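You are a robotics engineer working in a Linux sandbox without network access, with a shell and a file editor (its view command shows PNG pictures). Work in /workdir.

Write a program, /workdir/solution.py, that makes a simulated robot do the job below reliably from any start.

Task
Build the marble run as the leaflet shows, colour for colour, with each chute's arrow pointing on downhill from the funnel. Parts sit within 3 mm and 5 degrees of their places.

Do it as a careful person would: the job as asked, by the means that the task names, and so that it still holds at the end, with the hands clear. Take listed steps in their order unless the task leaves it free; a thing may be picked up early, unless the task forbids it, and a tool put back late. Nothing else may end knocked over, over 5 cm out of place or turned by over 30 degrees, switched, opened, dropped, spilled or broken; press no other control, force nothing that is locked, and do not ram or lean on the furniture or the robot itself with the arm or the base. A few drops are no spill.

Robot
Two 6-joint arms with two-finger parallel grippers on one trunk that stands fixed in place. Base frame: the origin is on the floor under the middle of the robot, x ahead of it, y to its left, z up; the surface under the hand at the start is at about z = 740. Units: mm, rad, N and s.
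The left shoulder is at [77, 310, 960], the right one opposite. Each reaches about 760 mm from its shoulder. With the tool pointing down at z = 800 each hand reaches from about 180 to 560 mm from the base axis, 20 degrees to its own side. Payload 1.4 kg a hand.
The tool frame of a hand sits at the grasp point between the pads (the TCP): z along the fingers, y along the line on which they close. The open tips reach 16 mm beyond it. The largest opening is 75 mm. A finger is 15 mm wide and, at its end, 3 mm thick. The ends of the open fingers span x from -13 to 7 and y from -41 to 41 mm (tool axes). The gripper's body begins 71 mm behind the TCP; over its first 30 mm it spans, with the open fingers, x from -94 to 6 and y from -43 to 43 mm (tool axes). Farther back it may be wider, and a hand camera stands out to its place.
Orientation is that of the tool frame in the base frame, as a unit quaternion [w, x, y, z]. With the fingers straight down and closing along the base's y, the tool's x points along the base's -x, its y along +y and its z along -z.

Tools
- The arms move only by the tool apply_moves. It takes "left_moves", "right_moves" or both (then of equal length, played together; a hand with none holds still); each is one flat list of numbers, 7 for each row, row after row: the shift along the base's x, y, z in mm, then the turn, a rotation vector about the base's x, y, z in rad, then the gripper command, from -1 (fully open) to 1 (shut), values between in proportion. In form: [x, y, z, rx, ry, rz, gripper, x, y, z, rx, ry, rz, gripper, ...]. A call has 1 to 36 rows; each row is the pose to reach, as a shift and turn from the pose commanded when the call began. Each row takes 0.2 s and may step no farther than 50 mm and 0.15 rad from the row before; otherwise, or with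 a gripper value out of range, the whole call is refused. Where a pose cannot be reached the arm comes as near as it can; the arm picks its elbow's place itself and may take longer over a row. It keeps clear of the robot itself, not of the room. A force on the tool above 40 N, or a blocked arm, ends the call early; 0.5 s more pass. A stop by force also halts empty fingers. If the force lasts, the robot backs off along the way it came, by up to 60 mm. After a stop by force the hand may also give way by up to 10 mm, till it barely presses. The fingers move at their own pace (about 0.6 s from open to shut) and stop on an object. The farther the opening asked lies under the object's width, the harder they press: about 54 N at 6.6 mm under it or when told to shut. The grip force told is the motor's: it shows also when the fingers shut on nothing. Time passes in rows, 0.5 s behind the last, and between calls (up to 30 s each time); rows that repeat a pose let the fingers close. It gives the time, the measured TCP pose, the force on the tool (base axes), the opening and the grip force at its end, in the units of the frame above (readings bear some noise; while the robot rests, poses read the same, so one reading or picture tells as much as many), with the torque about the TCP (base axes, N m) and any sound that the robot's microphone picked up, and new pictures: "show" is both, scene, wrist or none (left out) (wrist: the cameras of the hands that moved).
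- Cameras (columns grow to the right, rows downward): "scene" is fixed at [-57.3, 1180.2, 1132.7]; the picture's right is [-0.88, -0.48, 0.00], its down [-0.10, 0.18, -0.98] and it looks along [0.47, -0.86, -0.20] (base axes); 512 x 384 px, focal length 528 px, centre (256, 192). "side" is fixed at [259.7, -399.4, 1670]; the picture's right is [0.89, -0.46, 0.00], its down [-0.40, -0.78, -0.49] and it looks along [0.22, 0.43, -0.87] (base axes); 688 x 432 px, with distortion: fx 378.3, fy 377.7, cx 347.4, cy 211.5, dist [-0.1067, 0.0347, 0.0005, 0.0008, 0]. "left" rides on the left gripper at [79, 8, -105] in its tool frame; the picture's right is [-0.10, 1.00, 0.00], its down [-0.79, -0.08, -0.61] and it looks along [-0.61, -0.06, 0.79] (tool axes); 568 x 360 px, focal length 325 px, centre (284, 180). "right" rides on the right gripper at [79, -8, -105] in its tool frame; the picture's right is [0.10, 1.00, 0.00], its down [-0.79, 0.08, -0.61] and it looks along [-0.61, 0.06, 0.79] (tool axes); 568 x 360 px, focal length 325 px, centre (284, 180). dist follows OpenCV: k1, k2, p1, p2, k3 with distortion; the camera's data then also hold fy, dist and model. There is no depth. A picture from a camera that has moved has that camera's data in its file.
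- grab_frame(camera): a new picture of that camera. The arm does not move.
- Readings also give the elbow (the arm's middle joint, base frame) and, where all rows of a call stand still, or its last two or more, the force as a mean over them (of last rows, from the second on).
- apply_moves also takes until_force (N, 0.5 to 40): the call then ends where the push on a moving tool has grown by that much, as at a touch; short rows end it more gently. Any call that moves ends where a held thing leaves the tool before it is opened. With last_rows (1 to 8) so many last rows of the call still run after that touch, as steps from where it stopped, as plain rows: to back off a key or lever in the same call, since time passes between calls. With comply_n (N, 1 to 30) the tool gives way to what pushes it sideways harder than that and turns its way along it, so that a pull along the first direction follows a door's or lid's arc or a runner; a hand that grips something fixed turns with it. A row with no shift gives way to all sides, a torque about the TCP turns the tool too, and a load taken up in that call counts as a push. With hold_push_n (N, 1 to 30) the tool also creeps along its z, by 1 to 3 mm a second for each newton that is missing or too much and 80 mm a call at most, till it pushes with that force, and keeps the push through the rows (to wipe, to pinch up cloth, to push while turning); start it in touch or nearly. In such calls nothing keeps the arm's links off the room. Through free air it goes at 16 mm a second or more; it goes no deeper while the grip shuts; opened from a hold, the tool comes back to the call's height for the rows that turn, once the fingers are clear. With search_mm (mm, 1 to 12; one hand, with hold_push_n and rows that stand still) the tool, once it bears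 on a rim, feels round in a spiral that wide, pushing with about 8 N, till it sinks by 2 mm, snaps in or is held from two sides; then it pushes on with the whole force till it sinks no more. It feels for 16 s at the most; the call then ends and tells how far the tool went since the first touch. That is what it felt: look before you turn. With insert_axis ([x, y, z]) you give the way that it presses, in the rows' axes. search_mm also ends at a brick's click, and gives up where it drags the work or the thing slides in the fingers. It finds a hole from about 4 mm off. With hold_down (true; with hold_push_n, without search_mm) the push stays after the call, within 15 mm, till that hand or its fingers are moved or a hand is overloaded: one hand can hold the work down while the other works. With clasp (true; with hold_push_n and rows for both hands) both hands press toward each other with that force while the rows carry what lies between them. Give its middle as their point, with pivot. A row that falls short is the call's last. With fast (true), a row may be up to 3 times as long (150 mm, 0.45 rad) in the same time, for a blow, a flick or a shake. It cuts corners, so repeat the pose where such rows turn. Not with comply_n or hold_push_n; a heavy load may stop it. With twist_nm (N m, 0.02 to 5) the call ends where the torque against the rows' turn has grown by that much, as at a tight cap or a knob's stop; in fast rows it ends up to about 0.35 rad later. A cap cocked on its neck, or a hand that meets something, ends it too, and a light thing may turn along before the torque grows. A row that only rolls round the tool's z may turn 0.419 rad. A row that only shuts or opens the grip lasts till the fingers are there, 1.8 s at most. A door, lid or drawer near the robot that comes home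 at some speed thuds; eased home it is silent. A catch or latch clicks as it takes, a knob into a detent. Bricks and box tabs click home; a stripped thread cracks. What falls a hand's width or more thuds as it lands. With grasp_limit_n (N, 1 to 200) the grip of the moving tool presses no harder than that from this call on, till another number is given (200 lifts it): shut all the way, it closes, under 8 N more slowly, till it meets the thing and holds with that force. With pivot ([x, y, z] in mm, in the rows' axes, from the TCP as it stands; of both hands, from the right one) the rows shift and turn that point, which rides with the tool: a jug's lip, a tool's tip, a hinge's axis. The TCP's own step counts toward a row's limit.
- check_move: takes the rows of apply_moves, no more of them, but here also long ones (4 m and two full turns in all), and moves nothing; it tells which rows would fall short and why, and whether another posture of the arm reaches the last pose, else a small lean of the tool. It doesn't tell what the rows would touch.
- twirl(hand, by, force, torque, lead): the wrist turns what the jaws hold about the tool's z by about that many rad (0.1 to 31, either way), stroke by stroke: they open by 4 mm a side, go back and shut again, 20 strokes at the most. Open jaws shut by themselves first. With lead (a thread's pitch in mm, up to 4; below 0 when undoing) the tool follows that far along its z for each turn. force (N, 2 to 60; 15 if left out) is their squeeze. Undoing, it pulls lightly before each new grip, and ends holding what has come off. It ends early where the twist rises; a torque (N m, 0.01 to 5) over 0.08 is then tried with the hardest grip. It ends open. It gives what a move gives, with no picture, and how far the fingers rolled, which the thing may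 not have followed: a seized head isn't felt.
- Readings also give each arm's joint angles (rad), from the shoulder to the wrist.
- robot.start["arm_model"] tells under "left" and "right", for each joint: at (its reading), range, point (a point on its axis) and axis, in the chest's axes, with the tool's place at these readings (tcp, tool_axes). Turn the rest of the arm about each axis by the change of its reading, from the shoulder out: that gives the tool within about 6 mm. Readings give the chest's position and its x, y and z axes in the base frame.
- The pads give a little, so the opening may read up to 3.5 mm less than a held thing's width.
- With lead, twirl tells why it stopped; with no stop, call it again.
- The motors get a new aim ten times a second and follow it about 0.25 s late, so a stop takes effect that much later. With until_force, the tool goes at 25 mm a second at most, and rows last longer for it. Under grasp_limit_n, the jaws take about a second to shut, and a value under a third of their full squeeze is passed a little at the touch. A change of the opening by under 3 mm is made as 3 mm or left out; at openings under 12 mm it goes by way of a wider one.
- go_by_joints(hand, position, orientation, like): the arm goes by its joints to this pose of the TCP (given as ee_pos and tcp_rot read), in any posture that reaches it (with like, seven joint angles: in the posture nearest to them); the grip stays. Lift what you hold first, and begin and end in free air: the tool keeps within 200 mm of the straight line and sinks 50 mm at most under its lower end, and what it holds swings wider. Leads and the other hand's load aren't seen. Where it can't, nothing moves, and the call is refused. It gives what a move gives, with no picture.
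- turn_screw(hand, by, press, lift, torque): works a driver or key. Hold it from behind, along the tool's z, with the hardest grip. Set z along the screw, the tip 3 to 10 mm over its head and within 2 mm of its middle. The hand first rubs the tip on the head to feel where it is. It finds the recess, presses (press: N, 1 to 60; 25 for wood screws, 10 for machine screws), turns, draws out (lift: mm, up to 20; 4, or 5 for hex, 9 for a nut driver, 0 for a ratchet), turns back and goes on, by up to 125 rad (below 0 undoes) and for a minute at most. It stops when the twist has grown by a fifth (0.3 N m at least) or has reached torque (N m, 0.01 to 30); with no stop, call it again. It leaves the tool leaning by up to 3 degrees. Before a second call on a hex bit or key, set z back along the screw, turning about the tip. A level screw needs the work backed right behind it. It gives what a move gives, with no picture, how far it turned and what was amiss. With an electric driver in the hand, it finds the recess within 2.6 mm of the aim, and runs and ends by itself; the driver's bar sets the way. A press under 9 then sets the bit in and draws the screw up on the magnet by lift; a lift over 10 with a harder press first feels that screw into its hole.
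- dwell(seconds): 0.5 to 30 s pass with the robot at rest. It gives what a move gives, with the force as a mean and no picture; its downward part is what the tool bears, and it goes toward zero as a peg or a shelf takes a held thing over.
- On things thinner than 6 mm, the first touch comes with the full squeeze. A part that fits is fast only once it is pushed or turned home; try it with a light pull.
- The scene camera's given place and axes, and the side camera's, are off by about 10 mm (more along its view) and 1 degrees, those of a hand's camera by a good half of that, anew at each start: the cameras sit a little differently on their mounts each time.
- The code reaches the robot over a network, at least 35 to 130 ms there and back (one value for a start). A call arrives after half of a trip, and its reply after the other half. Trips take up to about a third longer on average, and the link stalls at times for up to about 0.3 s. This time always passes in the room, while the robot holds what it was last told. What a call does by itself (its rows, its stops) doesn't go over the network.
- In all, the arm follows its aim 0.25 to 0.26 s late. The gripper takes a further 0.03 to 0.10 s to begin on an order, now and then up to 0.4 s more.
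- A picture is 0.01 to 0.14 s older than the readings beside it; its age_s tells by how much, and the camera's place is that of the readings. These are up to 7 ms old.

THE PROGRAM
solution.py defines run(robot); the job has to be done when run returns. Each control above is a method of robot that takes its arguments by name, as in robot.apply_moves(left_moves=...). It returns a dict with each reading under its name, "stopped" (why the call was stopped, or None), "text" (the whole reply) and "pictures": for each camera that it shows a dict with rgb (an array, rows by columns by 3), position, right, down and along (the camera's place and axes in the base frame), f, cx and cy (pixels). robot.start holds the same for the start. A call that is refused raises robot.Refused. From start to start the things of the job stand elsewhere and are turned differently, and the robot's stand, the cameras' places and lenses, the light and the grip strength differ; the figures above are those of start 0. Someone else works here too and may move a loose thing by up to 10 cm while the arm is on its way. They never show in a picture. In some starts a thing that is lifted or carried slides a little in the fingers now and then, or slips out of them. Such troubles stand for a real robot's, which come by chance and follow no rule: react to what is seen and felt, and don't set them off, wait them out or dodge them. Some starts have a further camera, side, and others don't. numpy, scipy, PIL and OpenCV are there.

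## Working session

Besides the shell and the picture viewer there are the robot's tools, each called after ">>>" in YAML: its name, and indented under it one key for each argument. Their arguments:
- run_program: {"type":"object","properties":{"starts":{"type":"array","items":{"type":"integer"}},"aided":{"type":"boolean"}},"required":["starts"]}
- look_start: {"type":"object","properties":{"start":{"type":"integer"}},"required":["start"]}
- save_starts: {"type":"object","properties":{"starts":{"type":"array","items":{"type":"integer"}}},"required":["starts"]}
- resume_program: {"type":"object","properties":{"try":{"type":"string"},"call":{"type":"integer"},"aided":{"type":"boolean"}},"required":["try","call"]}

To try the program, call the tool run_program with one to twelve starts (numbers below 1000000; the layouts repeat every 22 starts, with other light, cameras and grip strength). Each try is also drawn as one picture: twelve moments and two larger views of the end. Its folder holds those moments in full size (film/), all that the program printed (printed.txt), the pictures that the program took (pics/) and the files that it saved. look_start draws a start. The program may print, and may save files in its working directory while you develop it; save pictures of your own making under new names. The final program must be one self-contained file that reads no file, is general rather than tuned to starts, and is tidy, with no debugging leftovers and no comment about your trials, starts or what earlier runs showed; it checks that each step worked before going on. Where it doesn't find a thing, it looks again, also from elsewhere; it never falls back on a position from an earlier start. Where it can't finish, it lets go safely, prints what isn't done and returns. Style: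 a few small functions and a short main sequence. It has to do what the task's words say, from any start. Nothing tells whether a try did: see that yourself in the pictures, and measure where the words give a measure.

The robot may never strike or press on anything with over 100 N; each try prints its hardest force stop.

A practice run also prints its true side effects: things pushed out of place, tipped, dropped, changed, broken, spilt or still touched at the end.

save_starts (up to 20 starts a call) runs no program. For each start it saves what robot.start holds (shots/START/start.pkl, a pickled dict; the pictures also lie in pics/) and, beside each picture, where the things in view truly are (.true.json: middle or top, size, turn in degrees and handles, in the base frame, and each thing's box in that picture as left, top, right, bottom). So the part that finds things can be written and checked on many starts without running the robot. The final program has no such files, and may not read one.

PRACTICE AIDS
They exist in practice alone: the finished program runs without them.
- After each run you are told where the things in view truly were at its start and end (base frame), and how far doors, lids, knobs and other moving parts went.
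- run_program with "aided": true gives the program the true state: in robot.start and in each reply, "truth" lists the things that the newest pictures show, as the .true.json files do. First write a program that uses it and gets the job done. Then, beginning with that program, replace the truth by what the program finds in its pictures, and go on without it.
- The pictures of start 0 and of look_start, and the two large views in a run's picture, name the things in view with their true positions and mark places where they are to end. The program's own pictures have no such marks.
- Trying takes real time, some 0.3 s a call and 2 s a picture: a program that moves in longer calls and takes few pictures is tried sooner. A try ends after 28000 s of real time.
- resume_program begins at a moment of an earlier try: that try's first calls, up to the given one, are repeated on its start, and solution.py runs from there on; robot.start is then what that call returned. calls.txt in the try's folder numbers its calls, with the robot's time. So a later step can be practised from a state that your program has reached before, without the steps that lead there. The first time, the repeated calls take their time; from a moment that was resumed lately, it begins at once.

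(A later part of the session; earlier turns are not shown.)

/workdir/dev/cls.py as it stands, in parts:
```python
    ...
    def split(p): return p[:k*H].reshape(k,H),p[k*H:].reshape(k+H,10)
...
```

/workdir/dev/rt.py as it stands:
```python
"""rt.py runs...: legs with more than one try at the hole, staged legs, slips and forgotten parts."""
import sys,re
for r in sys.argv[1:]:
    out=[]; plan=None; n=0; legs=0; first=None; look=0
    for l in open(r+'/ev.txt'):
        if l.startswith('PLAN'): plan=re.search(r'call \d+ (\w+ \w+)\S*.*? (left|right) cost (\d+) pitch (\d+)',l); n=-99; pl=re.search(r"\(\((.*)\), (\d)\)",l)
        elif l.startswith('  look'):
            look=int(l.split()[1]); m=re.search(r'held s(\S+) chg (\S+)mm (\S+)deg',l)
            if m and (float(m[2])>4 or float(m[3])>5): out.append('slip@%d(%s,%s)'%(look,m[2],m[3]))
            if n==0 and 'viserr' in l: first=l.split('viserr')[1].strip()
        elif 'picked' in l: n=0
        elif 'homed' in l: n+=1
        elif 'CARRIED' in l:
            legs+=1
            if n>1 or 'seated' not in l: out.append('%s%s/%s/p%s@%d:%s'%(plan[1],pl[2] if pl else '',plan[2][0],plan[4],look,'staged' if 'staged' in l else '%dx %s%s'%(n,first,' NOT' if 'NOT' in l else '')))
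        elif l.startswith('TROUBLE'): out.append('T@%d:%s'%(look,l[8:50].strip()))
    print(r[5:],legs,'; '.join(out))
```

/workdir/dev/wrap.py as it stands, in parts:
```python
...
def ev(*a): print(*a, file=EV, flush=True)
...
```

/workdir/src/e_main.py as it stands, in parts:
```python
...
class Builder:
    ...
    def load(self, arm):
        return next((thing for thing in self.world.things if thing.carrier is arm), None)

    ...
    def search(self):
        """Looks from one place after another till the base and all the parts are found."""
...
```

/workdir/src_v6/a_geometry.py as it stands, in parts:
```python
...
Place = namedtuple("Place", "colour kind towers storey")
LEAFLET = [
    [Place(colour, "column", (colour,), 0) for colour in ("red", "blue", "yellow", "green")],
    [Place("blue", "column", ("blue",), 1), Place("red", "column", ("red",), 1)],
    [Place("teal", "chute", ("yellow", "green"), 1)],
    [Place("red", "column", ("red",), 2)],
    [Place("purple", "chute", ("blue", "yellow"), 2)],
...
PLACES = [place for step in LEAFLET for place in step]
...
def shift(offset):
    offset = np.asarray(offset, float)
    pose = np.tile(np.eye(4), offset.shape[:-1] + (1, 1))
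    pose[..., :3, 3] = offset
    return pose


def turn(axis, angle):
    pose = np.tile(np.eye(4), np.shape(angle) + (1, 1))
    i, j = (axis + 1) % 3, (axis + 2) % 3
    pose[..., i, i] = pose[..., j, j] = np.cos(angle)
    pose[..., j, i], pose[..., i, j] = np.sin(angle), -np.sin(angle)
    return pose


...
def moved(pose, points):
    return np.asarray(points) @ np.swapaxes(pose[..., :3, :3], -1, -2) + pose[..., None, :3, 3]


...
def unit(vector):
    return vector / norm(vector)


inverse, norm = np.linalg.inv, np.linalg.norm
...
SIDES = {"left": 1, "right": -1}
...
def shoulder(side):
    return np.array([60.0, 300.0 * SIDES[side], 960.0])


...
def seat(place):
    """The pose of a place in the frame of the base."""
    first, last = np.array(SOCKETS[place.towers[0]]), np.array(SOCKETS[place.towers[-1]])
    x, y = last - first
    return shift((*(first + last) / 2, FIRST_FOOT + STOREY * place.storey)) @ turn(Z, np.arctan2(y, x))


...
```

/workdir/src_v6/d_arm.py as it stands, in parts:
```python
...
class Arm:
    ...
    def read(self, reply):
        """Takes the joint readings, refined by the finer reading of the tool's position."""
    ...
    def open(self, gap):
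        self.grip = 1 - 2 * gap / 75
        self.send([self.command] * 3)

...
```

>>> run_program:
  starts: [76,77,78,79,80,81,82,83,84,85,86,87]
  aided: true

```text
start 76: the program ran to its end; ended at 792 s after 464 calls; force stops 0; side effects: none; picture: runs/030_start76/film.png
truly, at the start (base frame, mm): marble run base middle [580.0, 50.0, 755.0], turned -69.0 degrees; red column middle [465.0, 215.0, 769.0], turned -110.0 degrees; red column middle [694.0, -130.0, 769.0], turned -125.0 degrees; red column middle [525.0, 370.0, 769.0], turned -93.0 degrees; blue column middle [406.0, 8.0, 769.0], turned -100.0 degrees; blue column middle [402.0, 280.0, 769.0], turned -107.0 degrees; yellow column middle [450.0, -252.0, 769.0], turned -90.0 degrees; green column middle [533.0, 210.0, 769.0], turned -105.0 degrees; orange chute middle [617.0, 270.0, 769.0], turned -99.0 degrees; purple chute middle [548.0, -212.0, 769.0], turned 100.0 degrees; teal chute middle [619.0, -171.0, 769.0], turned -84.0 degrees; yellow funnel middle [718.0, 243.0, 768.0], turned -88.0 degrees; pink turret middle [418.0, -88.0, 768.0], turned -94.0 degrees; pink turret middle [542.0, 277.0, 768.0], turned -91.0 degrees; pink turret middle [704.0, -220.0, 768.0], turned -100.0 degrees
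truly, at the end (base frame, mm): marble run base middle [552.0, 47.0, 755.0], turned -79.0 degrees; red column middle [596.0, 112.0, 837.0], turned -134.0 degrees; red column middle [597.0, 112.0, 885.0], turned -80.0 degrees; red column middle [596.0, 111.0, 789.0], turned -134.0 degrees; blue column middle [617.0, 4.0, 837.0], turned -93.0 degrees; blue column middle [617.0, 4.0, 789.0], turned -139.0 degrees; yellow column middle [509.0, -17.0, 789.0], turned -65.0 degrees; green column middle [488.0, 91.0, 789.0], turned -134.0 degrees; orange chute middle [607.0, 58.0, 933.0], turned -80.0 degrees; purple chute middle [563.0, -7.0, 885.0], turned -169.0 degrees; teal chute middle [499.0, 37.0, 837.0], turned 101.0 degrees; yellow funnel middle [598.0, 112.0, 980.0], turned -94.0 degrees; pink turret middle [510.0, -17.0, 932.0], turned -94.0 degrees; pink turret middle [489.0, 91.0, 884.0], turned -119.0 degrees; pink turret middle [617.0, 4.0, 980.0], turned -79.0 degrees
Trouble: the yellow column is not where it was
calls 464 robot time 792.0 real 774 cpu 81

start 77: the program ran to its end; ended at 748 s after 429 calls; force stops 0; side effects: none; picture: runs/030_start77/film.png
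truly, at the start (base frame, mm): marble run base middle [570.0, 57.0, 755.0], turned -80.0 degrees; red column middle [485.0, 223.0, 769.0], turned -74.0 degrees; red column middle [689.0, -93.0, 769.0], turned -119.0 degrees; red column middle [534.0, 356.0, 769.0], turned -91.0 degrees; blue column middle [450.0, -126.0, 769.0], turned -118.0 degrees; blue column middle [409.0, 284.0, 769.0], turned -83.0 degrees; yellow column middle [450.0, -257.0, 769.0], turned -64.0 degrees; green column middle [559.0, 213.0, 769.0], turned -96.0 degrees; orange chute middle [626.0, 288.0, 769.0], turned -95.0 degrees; purple chute middle [543.0, -212.0, 769.0], turned 86.0 degrees; teal chute middle [625.0, -149.0, 769.0], turned -88.0 degrees; yellow funnel middle [706.0, 225.0, 768.0], turned -90.0 degrees; pink turret middle [417.0, -190.0, 768.0], turned -92.0 degrees; pink turret middle [493.0, 287.0, 768.0], turned -92.0 degrees; pink turret middle [712.0, -224.0, 768.0], turned -111.0 degrees
truly, at the end (base frame, mm): marble run base middle [539.0, 53.0, 755.0], turned -89.0 degrees; red column middle [594.0, 110.0, 837.0], turned -102.0 degrees; red column middle [593.0, 110.0, 885.0], turned -81.0 degrees; red column middle [594.0, 109.0, 789.0], turned -122.0 degrees; blue column middle [595.0, 0.0, 837.0], turned -96.0 degrees; blue column middle [595.0, 0.0, 789.0], turned -114.0 degrees; yellow column middle [485.0, -3.0, 789.0], turned -29.0 degrees; green column middle [483.0, 107.0, 789.0], turned -119.0 degrees; orange chute middle [594.0, 55.0, 933.0], turned -89.0 degrees; purple chute middle [541.0, -1.0, 885.0], turned -179.0 degrees; teal chute middle [484.0, 52.0, 837.0], turned 91.0 degrees; yellow funnel middle [593.0, 110.0, 980.0], turned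 -97.0 degrees; pink turret middle [486.0, -2.0, 932.0], turned -83.0 degrees; pink turret middle [483.0, 107.0, 884.0], turned -112.0 degrees; pink turret middle [596.0, 0.0, 980.0], turned -81.0 degrees
calls 429 robot time 748.4 real 673 cpu 76

start 78: the program ran to its end; ended at 747 s after 426 calls; force stops 0; side effects: none; picture: runs/030_start78/film.png
truly, at the start (base frame, mm): marble run base middle [560.0, 50.0, 755.0], turned -96.0 degrees; red column middle [411.0, 226.0, 769.0], turned -94.0 degrees; red column middle [703.0, -107.0, 769.0], turned -115.0 degrees; red column middle [525.0, 365.0, 769.0], turned -108.0 degrees; blue column middle [404.0, -5.0, 769.0], turned -94.0 degrees; blue column middle [462.0, 308.0, 769.0], turned -87.0 degrees; yellow column middle [426.0, -289.0, 769.0], turned -78.0 degrees; green column middle [507.0, 218.0, 769.0], turned -86.0 degrees; orange chute middle [623.0, 291.0, 769.0], turned -97.0 degrees; purple chute middle [536.0, -174.0, 769.0], turned 90.0 degrees; teal chute middle [625.0, -150.0, 769.0], turned -96.0 degrees; yellow funnel middle [731.0, 162.0, 768.0], turned -78.0 degrees; pink turret middle [447.0, -131.0, 768.0], turned -71.0 degrees; pink turret middle [547.0, 287.0, 768.0], turned -114.0 degrees; pink turret middle [724.0, -181.0, 768.0], turned -102.0 degrees
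truly, at the end (base frame, mm): marble run base middle [564.0, 49.0, 755.0], turned -96.0 degrees; red column middle [624.0, 98.0, 789.0], turned -100.0 degrees; red column middle [623.0, 99.0, 885.0], turned -138.0 degrees; red column middle [623.0, 98.0, 837.0], turned -137.0 degrees; blue column middle [613.0, -11.0, 837.0], turned -81.0 degrees; blue column middle [612.0, -11.0, 789.0], turned -120.0 degrees; yellow column middle [504.0, 0.0, 789.0], turned -44.0 degrees; green column middle [515.0, 110.0, 789.0], turned -96.0 degrees; orange chute middle [619.0, 44.0, 933.0], turned -95.0 degrees; purple chute middle [558.0, -5.0, 885.0], turned 174.0 degrees; teal chute middle [510.0, 55.0, 837.0], turned 83.0 degrees; yellow funnel middle [623.0, 99.0, 980.0], turned -94.0 degrees; pink turret middle [504.0, 1.0, 932.0], turned -64.0 degrees; pink turret middle [516.0, 110.0, 884.0], turned -140.0 degrees; pink turret middle [615.0, -10.0, 980.0], turned -80.0 degrees
calls 426 robot time 746.5 real 676 cpu 73

start 79: the program ran to its end; ended at 730 s after 368 calls; force stops 0; side effects: none; picture: runs/030_start79/film.png
truly, at the start (base frame, mm): marble run base middle [619.0, 19.0, 755.0], turned -83.0 degrees; red column middle [428.0, 185.0, 769.0], turned -92.0 degrees; red column middle [712.0, -142.0, 769.0], turned -120.0 degrees; red column middle [462.0, 304.0, 769.0], turned -101.0 degrees; blue column middle [410.0, -69.0, 769.0], turned -91.0 degrees; blue column middle [440.0, 249.0, 769.0], turned -91.0 degrees; yellow column middle [455.0, -359.0, 769.0], turned -120.0 degrees; green column middle [426.0, 107.0, 769.0], turned -78.0 degrees; orange chute middle [601.0, 261.0, 769.0], turned -93.0 degrees;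 purple chute middle [522.0, -253.0, 769.0], turned 92.0 degrees; teal chute middle [585.0, -261.0, 769.0], turned -90.0 degrees; yellow funnel middle [683.0, 231.0, 768.0], turned -93.0 degrees; pink turret middle [444.0, -280.0, 768.0], turned -88.0 degrees; pink turret middle [498.0, 207.0, 768.0], turned -83.0 degrees; pink turret middle [690.0, -277.0, 768.0], turned -62.0 degrees
truly, at the end (base frame, mm): marble run base middle [595.0, 7.0, 755.0], turned -90.0 degrees; red column middle [649.0, 63.0, 885.0], turned -90.0 degrees; red column middle [649.0, 63.0, 789.0], turned -103.0 degrees; red column middle [649.0, 63.0, 837.0], turned -127.0 degrees; blue column middle [650.0, -47.0, 789.0], turned -105.0 degrees; blue column middle [650.0, -47.0, 837.0], turned -128.0 degrees; yellow column middle [539.0, -48.0, 789.0], turned -90.0 degrees; green column middle [539.0, 62.0, 789.0], turned -99.0 degrees; orange chute middle [650.0, 8.0, 933.0], turned -89.0 degrees; purple chute middle [596.0, -47.0, 885.0], turned -180.0 degrees; teal chute middle [539.0, 7.0, 837.0], turned 91.0 degrees; yellow funnel middle [649.0, 63.0, 980.0], turned -107.0 degrees; pink turret middle [541.0, -47.0, 932.0], turned -59.0 degrees; pink turret middle [652.0, -47.0, 980.0], turned -107.0 degrees; pink turret middle [539.0, 61.0, 884.0], turned -17.0 degrees
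calls 368 robot time 729.9 real 650 cpu 71

start 80: the program ran to its end; ended at 833 s after 455 calls; force stops 0; side effects: none; picture: runs/030_start80/film.png
truly, at the start (base frame, mm): marble run base middle [612.0, 59.0, 755.0], turned -74.0 degrees; red column middle [437.0, 202.0, 769.0], turned -121.0 degrees; red column middle [722.0, -105.0, 769.0], turned -118.0 degrees; red column middle [454.0, 358.0, 769.0], turned -99.0 degrees; blue column middle [409.0, -83.0, 769.0], turned -56.0 degrees; blue column middle [455.0, 286.0, 769.0], turned -120.0 degrees; yellow column middle [566.0, -321.0, 769.0], turned -60.0 degrees; green column middle [545.0, 225.0, 769.0], turned -80.0 degrees; orange chute middle [631.0, 300.0, 769.0], turned -89.0 degrees; purple chute middle [541.0, -185.0, 769.0], turned 75.0 degrees; teal chute middle [633.0, -198.0, 769.0], turned -90.0 degrees; yellow funnel middle [728.0, 284.0, 768.0], turned -106.0 degrees; pink turret middle [444.0, -211.0, 768.0], turned -82.0 degrees; pink turret middle [567.0, 322.0, 768.0], turned -100.0 degrees; pink turret middle [744.0, -203.0, 768.0], turned -76.0 degrees
truly, at the end (base frame, mm): marble run base middle [594.0, 71.0, 755.0], turned -76.0 degrees; red column middle [633.0, 138.0, 789.0], turned -125.0 degrees; red column middle [633.0, 138.0, 885.0], turned -83.0 degrees; red column middle [633.0, 138.0, 837.0], turned -125.0 degrees; blue column middle [661.0, 32.0, 789.0], turned -30.0 degrees; blue column middle [661.0, 32.0, 837.0], turned -138.0 degrees; yellow column middle [554.0, 4.0, 789.0], turned -32.0 degrees; green column middle [527.0, 112.0, 789.0], turned -106.0 degrees; orange chute middle [647.0, 86.0, 933.0], turned -75.0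 degrees; purple chute middle [608.0, 18.0, 885.0], turned -166.0 degrees; teal chute middle [541.0, 58.0, 837.0], turned 104.0 degrees; yellow funnel middle [633.0, 139.0, 980.0], turned -109.0 degrees; pink turret middle [528.0, 111.0, 884.0], turned -53.0 degrees; pink turret middle [662.0, 32.0, 980.0], turned -127.0 degrees; pink turret middle [555.0, 5.0, 932.0], turned -50.0 degrees
Trouble: the teal chute is not where it was
calls 455 robot time 833.0 real 714 cpu 86

start 81: the program ran to its end; ended at 656 s after 384 calls; force stops 0; side effects: none; picture: runs/030_start81/film.png
truly, at the start (base frame, mm): marble run base middle [531.0, -100.0, 755.0], turned -77.0 degrees; red column middle [352.0, 49.0, 769.0], turned -75.0 degrees; red column middle [709.0, -245.0, 769.0], turned -80.0 degrees; red column middle [561.0, 272.0, 769.0], turned -67.0 degrees; blue column middle [368.0, -196.0, 769.0], turned -74.0 degrees; blue column middle [426.0, 199.0, 769.0], turned -112.0 degrees; yellow column middle [439.0, -397.0, 769.0], turned -99.0 degrees; green column middle [413.0, 67.0, 769.0], turned -88.0 degrees; orange chute middle [564.0, 137.0, 769.0], turned -97.0 degrees; purple chute middle [507.0, -377.0, 769.0], turned 90.0 degrees; teal chute middle [570.0, -341.0, 769.0], turned -92.0 degrees; yellow funnel middle [661.0, 106.0, 768.0], turned -80.0 degrees; pink turret middle [376.0, -269.0, 768.0], turned -66.0 degrees; pink turret middle [461.0, 129.0, 768.0], turned -89.0 degrees; pink turret middle [656.0, -343.0, 768.0], turned -115.0 degrees
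truly, at the end (base frame, mm): marble run base middle [532.0, -101.0, 755.0], turned -77.0 degrees; red column middle [573.0, -35.0, 837.0], turned -99.0 degrees; red column middle [574.0, -35.0, 885.0], turned -57.0 degrees; red column middle [574.0, -35.0, 789.0], turned -87.0 degrees; blue column middle [598.0, -142.0, 789.0], turned -76.0 degrees; blue column middle [599.0, -142.0, 837.0], turned -140.0 degrees; yellow column middle [491.0, -167.0, 789.0], turned -67.0 degrees; green column middle [466.0, -60.0, 789.0], turned -97.0 degrees; orange chute middle [587.0, -89.0, 933.0], turned -76.0 degrees; purple chute middle [546.0, -154.0, 885.0], turned -168.0 degrees; teal chute middle [479.0, -113.0, 837.0], turned 103.0 degrees; yellow funnel middle [575.0, -35.0, 980.0], turned -91.0 degrees; pink turret middle [467.0, -59.0, 884.0], turned -40.0 degrees; pink turret middle [493.0, -165.0, 932.0], turned -124.0 degrees; pink turret middle [600.0, -142.0, 980.0], turned -100.0 degrees
calls 384 robot time 656.1 real 631 cpu 70

start 82: the program ran to its end; ended at 782 s after 455 calls; force stops 0; side effects: none; picture: runs/030_start82/film.png
truly, at the start (base frame, mm): marble run base middle [563.0, 45.0, 755.0], turned -72.0 degrees; red column middle [443.0, 222.0, 769.0], turned -105.0 degrees; red column middle [737.0, -93.0, 769.0], turned -78.0 degrees; red column middle [482.0, 358.0, 769.0], turned -93.0 degrees; blue column middle [441.0, -129.0, 769.0], turned -96.0 degrees; blue column middle [400.0, 278.0, 769.0], turned -91.0 degrees; yellow column middle [539.0, -321.0, 769.0], turned -127.0 degrees; green column middle [555.0, 220.0, 769.0], turned -82.0 degrees; orange chute middle [615.0, 323.0, 769.0], turned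 -96.0 degrees; purple chute middle [540.0, -185.0, 769.0], turned 104.0 degrees; teal chute middle [617.0, -172.0, 769.0], turned -93.0 degrees; yellow funnel middle [707.0, 265.0, 768.0], turned -80.0 degrees; pink turret middle [447.0, -236.0, 768.0], turned -96.0 degrees; pink turret middle [539.0, 293.0, 768.0], turned -81.0 degrees; pink turret middle [687.0, -245.0, 768.0], turned -67.0 degrees
truly, at the end (base frame, mm): marble run base middle [544.0, 40.0, 755.0], turned -82.0 degrees; red column middle [590.0, 102.0, 837.0], turned -110.0 degrees; red column middle [590.0, 102.0, 885.0], turned -65.0 degrees; red column middle [591.0, 102.0, 789.0], turned -128.0 degrees; blue column middle [607.0, -6.0, 789.0], turned -100.0 degrees; blue column middle [606.0, -6.0, 837.0], turned -117.0 degrees; yellow column middle [498.0, -22.0, 789.0], turned -101.0 degrees; green column middle [482.0, 86.0, 789.0], turned -112.0 degrees; orange chute middle [598.0, 48.0, 933.0], turned -81.0 degrees; purple chute middle [552.0, -14.0, 885.0], turned -172.0 degrees; teal chute middle [490.0, 32.0, 837.0], turned 98.0 degrees; yellow funnel middle [589.0, 102.0, 980.0], turned -95.0 degrees; pink turret middle [498.0, -21.0, 932.0], turned -65.0 degrees; pink turret middle [482.0, 86.0, 884.0], turned -117.0 degrees; pink turret middle [607.0, -6.0, 980.0], turned -44.0 degrees
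calls 455 robot time 782.0 real 691 cpu 80

start 83: the program ran to its end; ended at 834 s after 502 calls; force stops 0; side effects: none; picture: runs/030_start83/film.png
truly, at the start (base frame, mm): marble run base middle [609.0, 50.0, 755.0], turned -109.0 degrees; red column middle [462.0, 233.0, 769.0], turned -92.0 degrees; red column middle [690.0, -129.0, 769.0], turned -87.0 degrees; red column middle [528.0, 391.0, 769.0], turned -82.0 degrees; blue column middle [433.0, -44.0, 769.0], turned -97.0 degrees; blue column middle [438.0, 327.0, 769.0], turned -57.0 degrees; yellow column middle [459.0, -250.0, 769.0], turned -69.0 degrees; green column middle [547.0, 233.0, 769.0], turned -98.0 degrees; orange chute middle [608.0, 331.0, 769.0], turned -96.0 degrees; purple chute middle [533.0, -180.0, 769.0], turned 101.0 degrees; teal chute middle [604.0, -185.0, 769.0], turned -84.0 degrees; yellow funnel middle [760.0, 249.0, 768.0], turned -86.0 degrees; pink turret middle [414.0, -175.0, 768.0], turned -71.0 degrees; pink turret middle [521.0, 320.0, 768.0], turned -117.0 degrees; pink turret middle [702.0, -247.0, 768.0], turned -70.0 degrees
truly, at the end (base frame, mm): marble run base middle [584.0, 47.0, 755.0], turned -114.0 degrees; red column middle [657.0, 74.0, 837.0], turned -108.0 degrees; red column middle [656.0, 74.0, 789.0], turned -30.0 degrees; red column middle [657.0, 75.0, 885.0], turned -107.0 degrees; blue column middle [611.0, -25.0, 837.0], turned -116.0 degrees; blue column middle [612.0, -26.0, 789.0], turned -86.0 degrees; yellow column middle [511.0, 20.0, 789.0], turned -49.0 degrees; green column middle [557.0, 120.0, 789.0], turned -120.0 degrees; orange chute middle [634.0, 25.0, 933.0], turned -115.0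 degrees; purple chute middle [561.0, -2.0, 885.0], turned 155.0 degrees; teal chute middle [534.0, 70.0, 837.0], turned 65.0 degrees; yellow funnel middle [657.0, 75.0, 980.0], turned -98.0 degrees; pink turret middle [511.0, 21.0, 932.0], turned -48.0 degrees; pink turret middle [558.0, 120.0, 884.0], turned -136.0 degrees; pink turret middle [611.0, -24.0, 980.0], turned -46.0 degrees
calls 502 robot time 834.2 real 712 cpu 79

start 84: the program ran to its end; ended at 796 s after 436 calls; force stops 0; side effects: none; picture: runs/030_start84/film.png
truly, at the start (base frame, mm): marble run base middle [604.0, 16.0, 755.0], turned -86.0 degrees; red column middle [409.0, 70.0, 769.0], turned -72.0 degrees; red column middle [683.0, -131.0, 769.0], turned -75.0 degrees; red column middle [431.0, 180.0, 769.0], turned -105.0 degrees; blue column middle [433.0, -149.0, 769.0], turned -126.0 degrees; blue column middle [554.0, 320.0, 769.0], turned -58.0 degrees; yellow column middle [506.0, -366.0, 769.0], turned -57.0 degrees; green column middle [552.0, 168.0, 769.0], turned -74.0 degrees; orange chute middle [625.0, 217.0, 769.0], turned -85.0 degrees; purple chute middle [537.0, -239.0, 769.0], turned 99.0 degrees; teal chute middle [608.0, -175.0, 769.0], turned -84.0 degrees; yellow funnel middle [731.0, 199.0, 768.0], turned -90.0 degrees; pink turret middle [414.0, -227.0, 768.0], turned -93.0 degrees; pink turret middle [508.0, 249.0, 768.0], turned -88.0 degrees; pink turret middle [665.0, -301.0, 768.0], turned -114.0 degrees
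truly, at the end (base frame, mm): marble run base middle [575.0, 16.0, 755.0], turned -96.0 degrees; red column middle [635.0, 65.0, 837.0], turned -69.0 degrees; red column middle [635.0, 66.0, 885.0], turned -56.0 degrees; red column middle [635.0, 65.0, 789.0], turned -111.0 degrees; blue column middle [624.0, -44.0, 789.0], turned -110.0 degrees; blue column middle [625.0, -44.0, 837.0], turned -75.0 degrees; yellow column middle [515.0, -33.0, 789.0], turned -28.0 degrees; green column middle [525.0, 77.0, 789.0], turned -95.0 degrees; orange chute middle [630.0, 11.0, 933.0], turned -95.0 degrees; purple chute middle [571.0, -38.0, 885.0], turned 174.0 degrees; teal chute middle [520.0, 22.0, 837.0], turned 85.0 degrees; yellow funnel middle [635.0, 66.0, 980.0], turned -99.0 degrees; pink turret middle [626.0, -44.0, 980.0], turned -66.0 degrees; pink turret middle [526.0, 77.0, 884.0], turned -108.0 degrees; pink turret middle [517.0, -33.0, 932.0], turned -85.0 degrees
calls 436 robot time 796.3 real 694 cpu 84

start 85: the program ran to its end; ended at 729 s after 397 calls; force stops 0; side effects: none; picture: runs/030_start85/film.png
truly, at the start (base frame, mm): marble run base middle [546.0, 60.0, 755.0], turned -80.0 degrees; red column middle [460.0, 210.0, 769.0], turned -80.0 degrees; red column middle [716.0, -130.0, 769.0], turned -124.0 degrees; red column middle [450.0, 360.0, 769.0], turned -60.0 degrees; blue column middle [421.0, -97.0, 769.0], turned -58.0 degrees; blue column middle [395.0, 287.0, 769.0], turned -88.0 degrees; yellow column middle [413.0, -297.0, 769.0], turned -91.0 degrees; green column middle [526.0, 213.0, 769.0], turned -89.0 degrees; orange chute middle [616.0, 326.0, 769.0], turned -97.0 degrees; purple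 chute middle [531.0, -201.0, 769.0], turned 91.0 degrees; teal chute middle [616.0, -149.0, 769.0], turned -101.0 degrees; yellow funnel middle [702.0, 292.0, 768.0], turned -89.0 degrees; pink turret middle [416.0, -181.0, 768.0], turned -118.0 degrees; pink turret middle [486.0, 275.0, 768.0], turned -64.0 degrees; pink turret middle [691.0, -221.0, 768.0], turned -116.0 degrees
truly, at the end (base frame, mm): marble run base middle [545.0, 60.0, 755.0], turned -80.0 degrees; red column middle [590.0, 124.0, 789.0], turned -86.0 degrees; red column middle [590.0, 123.0, 885.0], turned -114.0 degrees; red column middle [590.0, 123.0, 837.0], turned -88.0 degrees; blue column middle [610.0, 16.0, 789.0], turned -31.0 degrees; blue column middle [610.0, 16.0, 837.0], turned -109.0 degrees; yellow column middle [501.0, -4.0, 789.0], turned -59.0 degrees; green column middle [482.0, 104.0, 789.0], turned -95.0 degrees; orange chute middle [601.0, 69.0, 933.0], turned -79.0 degrees; purple chute middle [557.0, 6.0, 885.0], turned -170.0 degrees; teal chute middle [492.0, 50.0, 837.0], turned 100.0 degrees; yellow funnel middle [591.0, 124.0, 980.0], turned -95.0 degrees; pink turret middle [503.0, -4.0, 932.0], turned -100.0 degrees; pink turret middle [483.0, 104.0, 884.0], turned -77.0 degrees; pink turret middle [612.0, 16.0, 980.0], turned -94.0 degrees
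Trouble: the red column is not where it was
calls 397 robot time 728.5 real 635 cpu 76

start 86: the program ran to its end; ended at 722 s after 410 calls; force stops 0; side effects: none; picture: runs/030_start86/film.png
truly, at the start (base frame, mm): marble run base middle [541.0, 52.0, 755.0], turned -87.0 degrees; red column middle [435.0, 229.0, 769.0], turned -80.0 degrees; red column middle [706.0, -111.0, 769.0], turned -65.0 degrees; red column middle [504.0, 371.0, 769.0], turned -80.0 degrees; blue column middle [483.0, -94.0, 769.0], turned -88.0 degrees; blue column middle [488.0, 228.0, 769.0], turned -92.0 degrees; yellow column middle [469.0, -310.0, 769.0], turned -67.0 degrees; green column middle [551.0, 205.0, 769.0], turned -85.0 degrees; orange chute middle [616.0, 262.0, 769.0], turned -80.0 degrees; purple chute middle [555.0, -147.0, 769.0], turned 87.0 degrees; teal chute middle [630.0, -151.0, 769.0], turned -87.0 degrees; yellow funnel middle [771.0, 240.0, 768.0], turned -67.0 degrees; pink turret middle [416.0, -153.0, 768.0], turned -91.0 degrees; pink turret middle [512.0, 306.0, 768.0], turned -81.0 degrees; pink turret middle [709.0, -235.0, 768.0], turned -80.0 degrees
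truly, at the end (base frame, mm): marble run base middle [544.0, 50.0, 755.0], turned -88.0 degrees; red column middle [596.0, 108.0, 789.0], turned -103.0 degrees; red column middle [597.0, 108.0, 885.0], turned -87.0 degrees; red column middle [597.0, 108.0, 837.0], turned -95.0 degrees; blue column middle [601.0, -2.0, 789.0], turned -73.0 degrees; blue column middle [601.0, -3.0, 837.0], turned -121.0 degrees; yellow column middle [491.0, -7.0, 789.0], turned -28.0 degrees; green column middle [487.0, 103.0, 789.0], turned -99.0 degrees; orange chute middle [599.0, 53.0, 933.0], turned -87.0 degrees; purple chute middle [546.0, -5.0, 885.0], turned -177.0 degrees; teal chute middle [490.0, 48.0, 837.0], turned 92.0 degrees; yellow funnel middle [597.0, 108.0, 980.0], turned -70.0 degrees; pink turret middle [491.0, -7.0, 932.0], turned -77.0 degrees; pink turret middle [488.0, 103.0, 884.0], turned -110.0 degrees; pink turret middle [602.0, -1.0, 980.0], turned -58.0 degrees
Trouble: the red column is not where it was
calls 410 robot time 721.7 real 648 cpu 74

start 87: the program ran to its end; ended at 764 s after 434 calls; force stops 0; side effects: none; picture: runs/030_start87/film.png
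truly, at the start (base frame, mm): marble run base middle [586.0, -17.0, 755.0], turned -82.0 degrees; red column middle [413.0, 65.0, 769.0], turned -88.0 degrees; red column middle [731.0, -120.0, 769.0], turned -108.0 degrees; red column middle [515.0, 329.0, 769.0], turned -117.0 degrees; blue column middle [456.0, -166.0, 769.0], turned -55.0 degrees; blue column middle [451.0, 203.0, 769.0], turned -91.0 degrees; yellow column middle [478.0, -376.0, 769.0], turned -72.0 degrees; green column middle [540.0, 129.0, 769.0], turned -92.0 degrees; orange chute middle [616.0, 203.0, 769.0], turned -93.0 degrees; purple chute middle [532.0, -241.0, 769.0], turned 92.0 degrees; teal chute middle [607.0, -254.0, 769.0], turned -79.0 degrees; yellow funnel middle [713.0, 239.0, 768.0], turned -118.0 degrees; pink turret middle [460.0, -257.0, 768.0], turned -61.0 degrees; pink turret middle [517.0, 252.0, 768.0], turned -67.0 degrees; pink turret middle [744.0, -191.0, 768.0], turned -60.0 degrees
truly, at the end (base frame, mm): marble run base middle [559.0, -6.0, 755.0], turned -79.0 degrees; red column middle [602.0, 58.0, 789.0], turned -71.0 degrees; red column middle [603.0, 58.0, 885.0], turned -92.0 degrees; red column middle [602.0, 58.0, 837.0], turned -139.0 degrees; blue column middle [624.0, -50.0, 789.0], turned -47.0 degrees; blue column middle [624.0, -50.0, 837.0], turned -118.0 degrees; yellow column middle [516.0, -72.0, 789.0], turned -33.0 degrees; green column middle [495.0, 37.0, 789.0], turned -109.0 degrees; orange chute middle [614.0, 4.0, 933.0], turned -78.0 degrees; purple chute middle [571.0, -61.0, 885.0], turned -168.0 degrees; teal chute middle [505.0, -18.0, 837.0], turned 102.0 degrees; yellow funnel middle [602.0, 59.0, 980.0], turned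 -136.0 degrees; pink turret middle [517.0, -72.0, 932.0], turned -40.0 degrees; pink turret middle [494.0, 36.0, 884.0], turned -81.0 degrees; pink turret middle [626.0, -49.0, 980.0], turned -45.0 degrees
calls 434 robot time 763.9 real 683 cpu 77
```

```bash
cd /workdir; export OPENBLAS_NUM_THREADS=1; python dev/rt.py runs/030_*; python dev/fin.py runs/030_*; python dev/ho.py runs/030_*; cat dev/fin.py
```

```text
030_start76 15 red column0/l/p38@18:2x [-1.1 -1.2 -1.2]; T@28:the yellow column is not where it was; yellow column0/r/p31@38:2x [ 0.9 -2.1  0.1]; teal chute/r/p36@78:staged; teal chute1/l/p18@90:2x [ 0.2  0.7 -0.2]; slip@113(10.7,5.5); slip@151(6.7,5.3)
030_start77 15 red column0/l/p38@18:2x [-0.2 -1.1 -0.4]; teal chute/r/p27@75:staged; slip@144(6.1,4.1)
030_start78 15 red column0/l/p38@16:3x [ 0.3 -0.7 -1.3]; green column0/l/p31@41:2x [-0.8 -0.9  0. ]; teal chute/r/p27@65:staged; slip@68(5.2,2.6); slip@137(4.2,4.9); yellow funnel4/l/p56@145:2x [ 1.  -1.4 -0.6]
030_start79 15 red column0/r/p64@15:2x [ 0.8 -1.   0.2]; teal chute/r/p27@66:staged
030_start80 16 green column0/l/p31@42:3x [-1.1 -1.8  0.3]; T@68:the teal chute is not where it was; slip@73(4.4,1.5); teal chute/r/p36@77:staged; slip@81(5.3,3.5); red column/r/p59@94:staged
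030_start81 15 blue column0/r/p31@24:2x [-0.3 -1.6  0.4]; teal chute/r/p27@64:staged; slip@85(6.3,4.7); slip@127(5.9,7.7); yellow funnel4/l/p54@136:2x [ 1.  -2.8  0.4]
030_start82 15 red column0/l/p31@25:5x [-1.5 -0.9 -0.6]; blue column0/r/p48@39:2x [-0.5 -1.1 -0.9]; teal chute/r/p27@85:staged; slip@105(4.4,3.4); slip@108(5.2,4.3)
030_start83 15 red column0/r/p66@24:4x [-1.1  0.2 -0.1]; green column0/l/p31@58:3x [ 0.4 -0.  -0.6]; slip@90(7.1,3.6); teal chute/r/p36@93:staged; slip@97(9.9,3.8)
030_start84 16 red column0/l/p45@19:2x [-0.6 -1.9 -0.5]; blue column0/l/p58@30:2x [ 1.3  2.  -1. ]; teal chute/r/p54@79:staged; red column/r/p64@95:staged
030_start85 15 T@6:the red column is not where it was; teal chute/r/p27@67:staged; slip@89(5.5,3.1); orange chute3/l/p45@109:2x [ 0.9  0.1 -1.1]; slip@137(5.0,6.4)
030_start86 15 T@5:the red column is not where it was; red column0/l/p31@15:2x [-1.3 -1.7 -0.2]; teal chute/r/p36@62:staged; slip@135(7.6,3.8)
030_start87 15 yellow column0/r/p31@33:2x [ 1.  -1.3 -0.9]; slip@71(6.6,3.0); teal chute/r/p36@75:staged; slip@146(5.3,4.7)
030_start76  [0.7 0.7 0.7 0.7 0.7 0.7 1.1 1.6 0.5 1.1 0.7 1.6 1.6 2.6] dz 0 yaw 1 tilt 0
030_start77  [1.  1.  0.1 0.1 1.  1.4 0.  1.  1.4 1.  1.5 0.1 1.4 1. ] dz 0 yaw 0 tilt 0
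030_start78  [0.5 1.  0.5 0.6 0.5 1.4 0.7 1.8 0.7 0.8 2.5 1.1 1.  1.8] dz 0 yaw 1 tilt 0
030_start79  [1.4 1.  1.  1.  1.  1.4 1.  1.4 1.4 1.  2.2 1.4 1.4 1.4] dz 0 yaw 1 tilt 0
030_start80  [1.1 1.1 0.3 1.  1.1 1.1 0.5 1.1 0.8 1.7 1.7 0.7 1.3 1.7] dz 0 yaw 1 tilt 0
030_start81  [0.8 0.2 0.2 0.2 1.1 0.2 0.7 0.8 1.7 1.5 2.  1.2 3.  1.8] dz 0 yaw 1 tilt 0
030_start82  [0.2 1.2 0.8 0.8 0.8 0.8 0.6 0.8 0.6 0.6 1.2 0.8 1.4 1.8] dz 0 yaw 1 tilt 0
030_start83  [1.1 0.4 1.  1.  1.1 1.  0.7 0.4 1.4 0.4 1.8 1.9 1.9 0.4] dz 0 yaw 1 tilt 0
030_start84  [0.5 0.5 0.5 1.2 1.1 0.5 0.4 1.1 1.9 0.8 2.1 0.6 2.4 1.1] dz 0 yaw 1 tilt 0
030_start85  [0.5 1.4 0.7 0.9 1.4 0.8 1.2 0.8 2.5 1.9 3.3 1.8 2.6 1.4] dz 0 yaw 1 tilt 0
030_start86  [1.5 1.1 0.1 0.1 0.1 1.1 1.  1.1 0.1 1.1 2.3 0.9 0.1 1.1] dz 0 yaw 1 tilt 0
030_start87  [0.7 0.7 1.6 0.7 0.7 0.7 1.5 0.7 1.8 1.1 2.6 1.6 2.1 0.7] dz 0 yaw 1 tilt 0
mean         [0.8 0.9 0.6 0.7 0.9 0.9 0.8 1.1 1.2 1.1 2.  1.1 1.7 1.4]
['reco0', 'blco0', 'yeco0', 'grco0', 'blco1', 'reco1', 'tech1', 'reco2', 'puch2', 'orch3', 'pitu4', 'pitu2', 'pitu3', 'yefu4']
('chute', 0, False) 2 mean [0.2 0.7] sd [0.9 0.6]
('chute', 0, True) 34 mean [ 0.9 -0.1] sd [1.5 0.8]
('chute', 1, True) 2 mean [ 2.4 -0.5] sd [0.5 0.7]
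('column', 0, True) 36 mean [ 0.1 -0.1] sd [1.1 0.8]
('column0', 0, False) 16 mean [ 0.4 -0.4] sd [1.6 0.8]
('column0', 0, True) 32 mean [ 0.5 -0. ] sd [1.5 0.7]
('column0', 1, False) 5 mean [ 1.5 -0.3] sd [1.8 0.7]
('column0', 1, True) 11 mean [2.2 0. ] sd [1.8 0.8]
('column0', 2, False) 2 mean [-2.7 -0.2] sd [1.2 0. ]
('column0', 2, True) 3 mean [-1.8  0.4] sd [0.4 0.8]
('column0', 3, False) 1 mean [ 2.9 -0.8] sd [0. 0.]
('column0', 3, True) 1 mean [ 1.  -0.7] sd [0. 0.]
('column0', 4, True) 1 mean [-1.5 -0.2] sd [0. 0.]
('funnel', 0, False) 2 mean [-0.6  1.5] sd [0.2 0.6]
('funnel', 0, True) 10 mean [-0.6  0. ] sd [1.9 0.5]
('funnel', 1, True) 2 mean [0.8 1.2] sd [1.5 0.4]
('turret', 0, True) 36 mean [ 0.5 -0.1] sd [1.2 1. ]
"""fin.py runs... | fin.py - (reads 'truly, at the end' lines): how far each part is from its place."""
import sys,glob,pickle,re
exec(open('src/a_geometry.py').read()); np.set_printoptions(precision=1,suppress=True,linewidth=220)
def check(T):
    b=[u for u in T if 'base' in u['name']][0]; B=shift((*b['centre'][:2],740))@turn(Z,np.radians(b['yaw'])); out=[]
    for p in PLACES:
        G=B@seat(p); c=moved(G,[(0,0,28 if p.kind in('turret','funnel') else 29)])[0]
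        u=min((u for u in T if u['name']==p.colour+' '+p.kind),key=lambda u:norm(u['centre']-c),default=None)
        if u is None: out.append((np.nan,)*4); continue
        d=u['centre']-c; yaw=(u['yaw']-np.degrees(np.arctan2(G[1,0],G[0,0]))+180)%360-180 if p.kind=='chute' else 0
        out.append((norm(d[:2]),d[2],yaw,u.get('tilt',0)))
    return np.array(out)
if __name__=='__main__':
    A=[]
    if sys.argv[1]=='-': S=[(l.split(':')[0][:12],[dict(name=m[0].strip(),centre=np.array(eval(m[1])),yaw=float(m[2])) for m in re.findall(r'([a-z ]+?) middle (\[.*?\]), turned (\S+) degrees',l)]) for l in sys.stdin if 'middle' in l]
    else:
        S=[]
        for r in sys.argv[1:]:
            L=[o['truth'] for _,_,o in pickle.load(open(r+'/log.pkl','rb')) if o.get('truth')]; S.append((r[5:],max(L[-2:][::-1],key=len)))
    for n,T in S:
        D=check(T); A.append(D); print('%-12s'%n,D[:,0],'dz %.0f yaw %.0f tilt %.0f'%tuple(np.nanmax(abs(D[:,1:]),0)))
    print('mean        ',np.nanmean(A,0)[:,0]); print([p.colour[:2]+p.kind[:2]+str(p.storey) for p in PLACES])
```

```bash
cd /workdir; export OPENBLAS_NUM_THREADS=1; cat > dev/fin2.py <<'E'
"""fin2.py runs...: mean and spread of each part's offset from its place, in the base's own frame."""
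import sys,glob,pickle,re
exec(open('src/a_geometry.py').read()); np.set_printoptions(precision=2,suppress=True,linewidth=220)
A=[]
for r in sys.argv[1:]:
    L=[o['truth'] for _,_,o in pickle.load(open(r+'/log.pkl','rb')) if o.get('truth')]; T=max(L[-2:][::-1],key=len)
    b=[u for u in T if 'base' in u['name']][0]; B=shift((*b['centre'][:2],740))@turn(Z,np.radians(b['yaw'])); out=[]
    for p in PLACES:
        G=B@seat(p); c=moved(G,[(0,0,28 if p.kind in('turret','funnel') else 29)])[0]
        u=min((u for u in T if u['name']==p.colour+' '+p.kind),key=lambda u:norm(u['centre']-c),default=None)
        d=np.full(3,np.nan) if u is None or norm(u['centre']-c)>8 else (u['centre']-c)@B[:3,:3]
        out.append((d[1],-d[0]))
    A.append(out)
A=np.array(A)
for i,p in enumerate(PLACES): print('%-8s%-8s%-22s'%(p.colour,p.kind,(p.towers,p.storey)),'mean (ahead, left)',np.nanmean(A[:,i],0),'sd',np.nanstd(A[:,i],0),'max %.1f'%np.nanmax(norm(A[:,i],axis=1)))
E
python dev/fin2.py runs/029_* runs/030_*; cat shots/*/pics/*true.json 2>/dev/null | head -c 600; ls shots | head -3; ls runs/030_start85 | head -20
```

```text
red     column  (('red',), 0)          mean (ahead, left) [-0.06 -0.21] sd [0.54 0.56] max 1.5
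blue    column  (('blue',), 0)         mean (ahead, left) [0.04 0.28] sd [0.6  0.52] max 1.4
yellow  column  (('yellow',), 0)       mean (ahead, left) [-0.01  0.05] sd [0.55 0.54] max 1.6
green   column  (('green',), 0)        mean (ahead, left) [0.21 0.16] sd [0.61 0.51] max 1.7
blue    column  (('blue',), 1)         mean (ahead, left) [0.15 0.28] sd [0.59 0.52] max 1.4
red     column  (('red',), 1)          mean (ahead, left) [-0.19 -0.04] sd [0.62 0.59] max 1.4
teal    chute   (('yellow', 'green'), 1) mean (ahead, left) [0.35 0.12] sd [0.57 0.62] max 1.5
red     column  (('red',), 2)          mean (ahead, left) [-0.22  0.17] sd [0.64 0.7 ] max 1.8
purple  chute   (('blue', 'yellow'), 2) mean (ahead, left) [0.51 0.28] sd [0.83 0.66] max 2.5
orange  chute   (('red', 'blue'), 3)   mean (ahead, left) [0.27 0.35] sd [0.55 0.84] max 2.2
pink    turret  (('blue',), 4)         mean (ahead, left) [1.02 0.67] sd [1.04 0.85] max 3.3
pink    turret  (('green',), 2)        mean (ahead, left) [ 0.73 -0.  ] sd [0.71 0.65] max 1.9
pink    turret  (('yellow',), 3)       mean (ahead, left) [0.79 0.47] sd [0.87 0.93] max 3.0
yellow  funnel  (('red',), 4)          mean (ahead, left) [-0.15  0.38] sd [1.1  0.89] max 2.6
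{"time_s": 0.0, "things": [{"name": "marble run base", "centre": [574.0, 42.0, 755.0], "size": [190.0, 190.0, 30.0], "yaw": -95.0, "tilt": 0, "foot_top_z": [740.0, 770.0], "box": [0, 216, 119, 299]}, {"name": "red column", "centre": [483.0, 208.0, 769.0], "size": [35.0, 35.0, 58.0], "yaw": -56.0, "tilt": 0, "foot_top_z": [740.0, 798.0], "box": [110, 201, 149, 245]}, {"name": "red column", "centre": [692.0, -102.0, 769.0], "size": [35.0, 35.0, 58.0], "yaw": -77.0, "tilt": 0, "foot_top_z": [740.0, 798.0], "box": [0, 300, 36, 338]}, {"name": "red column", "centre": [470.0, 402.0, 769.0], "size": 0
1
10
calls.txt
ctl.pkl
ev.txt
events.pkl
film
film.png
log.pkl
pics
printed.txt
solution.py
v001.jpg
v002.jpg
v003.jpg
v004.jpg
v005.jpg
v006.jpg
v007.jpg
v008.jpg
v009.jpg
v010.jpg
```

```bash
cd /workdir; export OPENBLAS_NUM_THREADS=1; cat > dev/fin3.py <<'E'
"""fin3.py runs...: offsets (outward, inboard) of a part before and after release, and at the end, against the base as fitted to its columns."""
import sys,glob,pickle,re,collections
exec(open('src/a_geometry.py').read()); np.set_printoptions(precision=2,suppress=True,linewidth=220)
def base_of(T):
    b=[u for u in T if 'base' in u['name']]
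    if not b: return None
    b=b[0]; B=shift((*b['centre'][:2],740))@turn(Z,np.radians(b['yaw'])); rows=[(1,0,0),(0,1,0),(0,0,33)]; rhs=[0,0,0]
    for p in LEAFLET[0]:
        u=find(T,B,p)
        if u is not None:
            r=(B@seat(p))[:2,3]-B[:2,3]; rows+=[(.7,0,-.7*r[1]),(0,.7,.7*r[0])]; rhs+=list(.7*u[0][:2])
    x=np.linalg.lstsq(np.array(rows,float),np.array(rhs,float),rcond=None)[0]
    return shift((x[0],x[1],0))@B@turn(Z,x[2])
def find(T,B,p):
    c=moved(B@seat(p),[(0,0,28 if p.kind in('turret','funnel') else 29)])[0]
    u=min((u for u in T if u['name']==p.colour+' '+p.kind),key=lambda u:norm(u['centre']-c),default=None)
    return None if u is None or norm(u['centre']-c)>9 else (u['centre']-c,u['tilt'],c)
G=collections.defaultdict(list)
for r in [a for a in sys.argv[1:] if a[0]!='-']:
    L=pickle.load(open(r+'/log.pkl','rb')); E=pickle.load(open(r+'/events.pkl','rb')); end=max([o['truth'] for _,_,o in L if o.get('truth')][-2:][::-1],key=len)
    for i,e in enumerate(E):
        if e[0]=='let_go' and e[3]:
            p=Place(*e[3]); nxt=next(x[1] for x in E[i+1:] if x[0]=='look'); row=[]
            for T in (L[e[1]][2].get('truth',[]),L[nxt][2].get('truth',[]),end):
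                B=base_of(T); u=B is not None and find(T,B,p)
                if not u: row+=[np.nan]*3; continue
                o=unit((u[2]-shoulder(e[2]))[:2]); row+=[u[0][:2]@o,(o[1]*u[0][0]-o[0]*u[0][1])*SIDES[e[2]],u[1]]
            G[p].append(row+[e[2]=='left'])
for p in PLACES:
    a=np.array(G[p]); m=np.nanmean(a,0); s=np.nanstd(a,0); d=np.sort(np.nan_to_num(norm(a[:,6:8],axis=1)))
    print('%-6s %-6s %d left %.1f'%(p.colour,p.kind,p.storey,m[9]),'held',m[:3],s[:2],'free',m[3:5],'end',m[6:8],s[6:8],'worst',d[-3:].round(1))
E
python dev/fin3.py runs/029_* runs/030_*
```

```text
red    column 0 left 0.8 held [ 0.28 -0.05  1.  ] [0.22 0.28] free [ 0.14 -0.07] end [-0.06  0.23] [0.39 0.29] worst [0.8 0.9 0.9]
blue   column 0 left 0.7 held [ 0.14 -0.11  1.21] [0.41 0.3 ] free [ 0.05 -0.14] end [-0.01 -0.08] [0.36 0.38] worst [0.8 0.8 0.9]
yellow column 0 left 0.0 held [0.61 0.17 1.17] [0.39 0.23] free [0.1 0.1] end [-0.02 -0.03] [0.34 0.33] worst [0.7 0.8 0.8]
green  column 0 left 1.0 held [0.67 0.24 1.38] [0.29 0.28] free [0.14 0.21] end [ 0.1  -0.16] [0.39 0.28] worst [0.9 1.  1.1]
blue   column 1 left 0.6 held [ 0.04 -0.03  1.12] [1.1 0.5] free [-0.43 -0.07] end [ 0.07 -0.19] [0.45 0.48] worst [0.9 1.  1.2]
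red    column 1 left 0.9 held [0.01 0.26 1.21] [1.11 0.54] free [-0.18  0.11] end [-0.23  0.13] [0.49 0.52] worst [1.2 1.3 1.5]
teal   chute  1 left 0.3 held [1.26 0.07 0.92] [0.83 0.5 ] free [0.34 0.17] end [ 0.32 -0.1 ] [0.45 0.45] worst [1.1 1.1 1.2]
red    column 2 left 0.5 held [0.43 0.41 1.25] [1.07 0.73] free [-0.15  0.13] end [-0.22  0.08] [0.63 0.6 ] worst [1.5 1.6 1.6]
purple chute  2 left 0.0 held [1.78 0.25 0.92] [0.97 0.68] free [0.43 0.1 ] end [ 0.58 -0.01] [0.69 0.5 ] worst [1.6 1.7 1.8]
orange chute  3 left 1.0 held [0.65 0.08 1.48] [1.33 0.68] free [0.03 0.03] end [ 0.05 -0.46] [0.59 0.7 ] worst [1.6 1.6 2.1]
pink   turret 4 left 0.1 held [ 1.35 -0.16  1.12] [1.17 0.97] free [ 1.09 -0.26] end [1.2  0.08] [0.97 0.8 ] worst [2.3 2.6 2.6]
pink   turret 2 left 0.9 held [1.3  0.02 1.33] [0.88 0.6 ] free [ 0.66 -0.11] end [ 0.64 -0.16] [0.56 0.48] worst [1.5 1.5 1.6]
pink   turret 3 left 0.2 held [1.38 0.07 1.33] [0.72 0.82] free [ 0.82 -0.08] end [ 0.82 -0.15] [0.73 0.8 ] worst [1.8 2.4 2.8]
yellow funnel 4 left 1.0 held [ 0.35 -0.43  1.96] [1.66 0.74] free [-0.38 -0.37] end [-0.38 -0.37] [0.98 0.8 ] worst [2.1 2.3 2.4]
```

```bash
cd /workdir; export OPENBLAS_NUM_THREADS=1; cat > dev/fin4.py <<'E'
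import sys,re,pickle,collections
exec(open('dev/fin3.py').read().split('G=coll')[0])
G=collections.defaultdict(list)
for r in sys.argv[1:]:
    L=pickle.load(open(r+'/log.pkl','rb')); E=pickle.load(open(r+'/events.pkl','rb'))
    V={int(re.search(r'call (\d+)',l)[1]):np.array(l.split('viserr')[1].strip(' []\n').split(),float) for l in open(r+'/ev.txt') if 'viserr' in l}
    for i,e in enumerate(E):
        if e[0]=='let_go' and e[3] and e[1] in V:
            p=Place(*e[3]); nxt=next(x[1] for x in E[i+1:] if x[0]=='look'); T=L[e[1]][2]['truth']; B=base_of(T); u=B is not None and find(T,B,p)
            T2=L[nxt][2]['truth']; B2=base_of(T2); u2=B2 is not None and find(T2,B2,p)
            if not u or not u2: continue
            b=[t for t in T if 'base' in t['name']][0]; B0=shift((*b['centre'][:2],740))@turn(Z,np.radians(b['yaw'])); u0=find(T,B0,p)
            est=u0[0][:2]+B0[:2,:2]@V[e[1]][:2]; o=unit((u[2]-shoulder(e[2]))[:2]); M=np.array([o,np.array([-o[1],o[0]])*-SIDES[e[2]]])
            G[p.kind+('0' if p.storey==0 else '')].append(np.r_[M@est,M@u[0][:2],M@u2[0][:2]])
for k,a in G.items():
    a=np.array(a); print(k,len(a),'est',a[:,:2].mean(0),a[:,:2].std(0),'true',a[:,2:4].mean(0),a[:,2:4].std(0),'free',a[:,4:].mean(0),a[:,4:].std(0),'corr est/true',np.array([np.corrcoef(a[:,i],a[:,i+2])[0,1] for i in (0,1)]),'est/free',np.array([np.corrcoef(a[:,i],a[:,i+4])[0,1] for i in (0,1)]),'true/free',np.array([np.corrcoef(a[:,i+2],a[:,i+4])[0,1] for i in (0,1)]))
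E
python dev/fin4.py runs/029_* runs/030_*
```

```text
column0 96 est [-0.31  0.06] [0.89 0.35] true [0.43 0.06] [0.4  0.31] free [0.11 0.03] [0.3  0.29] corr est/true [-0.03  0.45] est/free [-0.    0.11] true/free [0.45 0.48]
column 72 est [0.21 0.12] [0.74 0.47] true [0.16 0.21] [1.11 0.63] free [-0.25  0.06] [0.6  0.56] corr est/true [0.29 0.57] est/free [0.18 0.4 ] true/free [0.64 0.62]
chute 71 est [0.83 0.11] [0.84 0.51] true [1.24 0.14] [1.16 0.63] free [0.26 0.09] [0.68 0.53] corr est/true [0.52 0.41] est/free [0.23 0.18] true/free [0.52 0.69]
turret 72 est [0.12 0.11] [0.65 0.45] true [ 1.35 -0.02] [0.94 0.82] free [ 0.86 -0.15] [0.81 0.7 ] corr est/true [0.67 0.66] est/free [0.52 0.46] true/free [0.81 0.77]
funnel 24 est [0.17 0.26] [1.03 0.28] true [ 0.35 -0.43] [1.66 0.74] free [-0.38 -0.37] [0.98 0.8 ] corr est/true [0.33 0.23] est/free [0.22 0.04] true/free [0.56 0.56]
```

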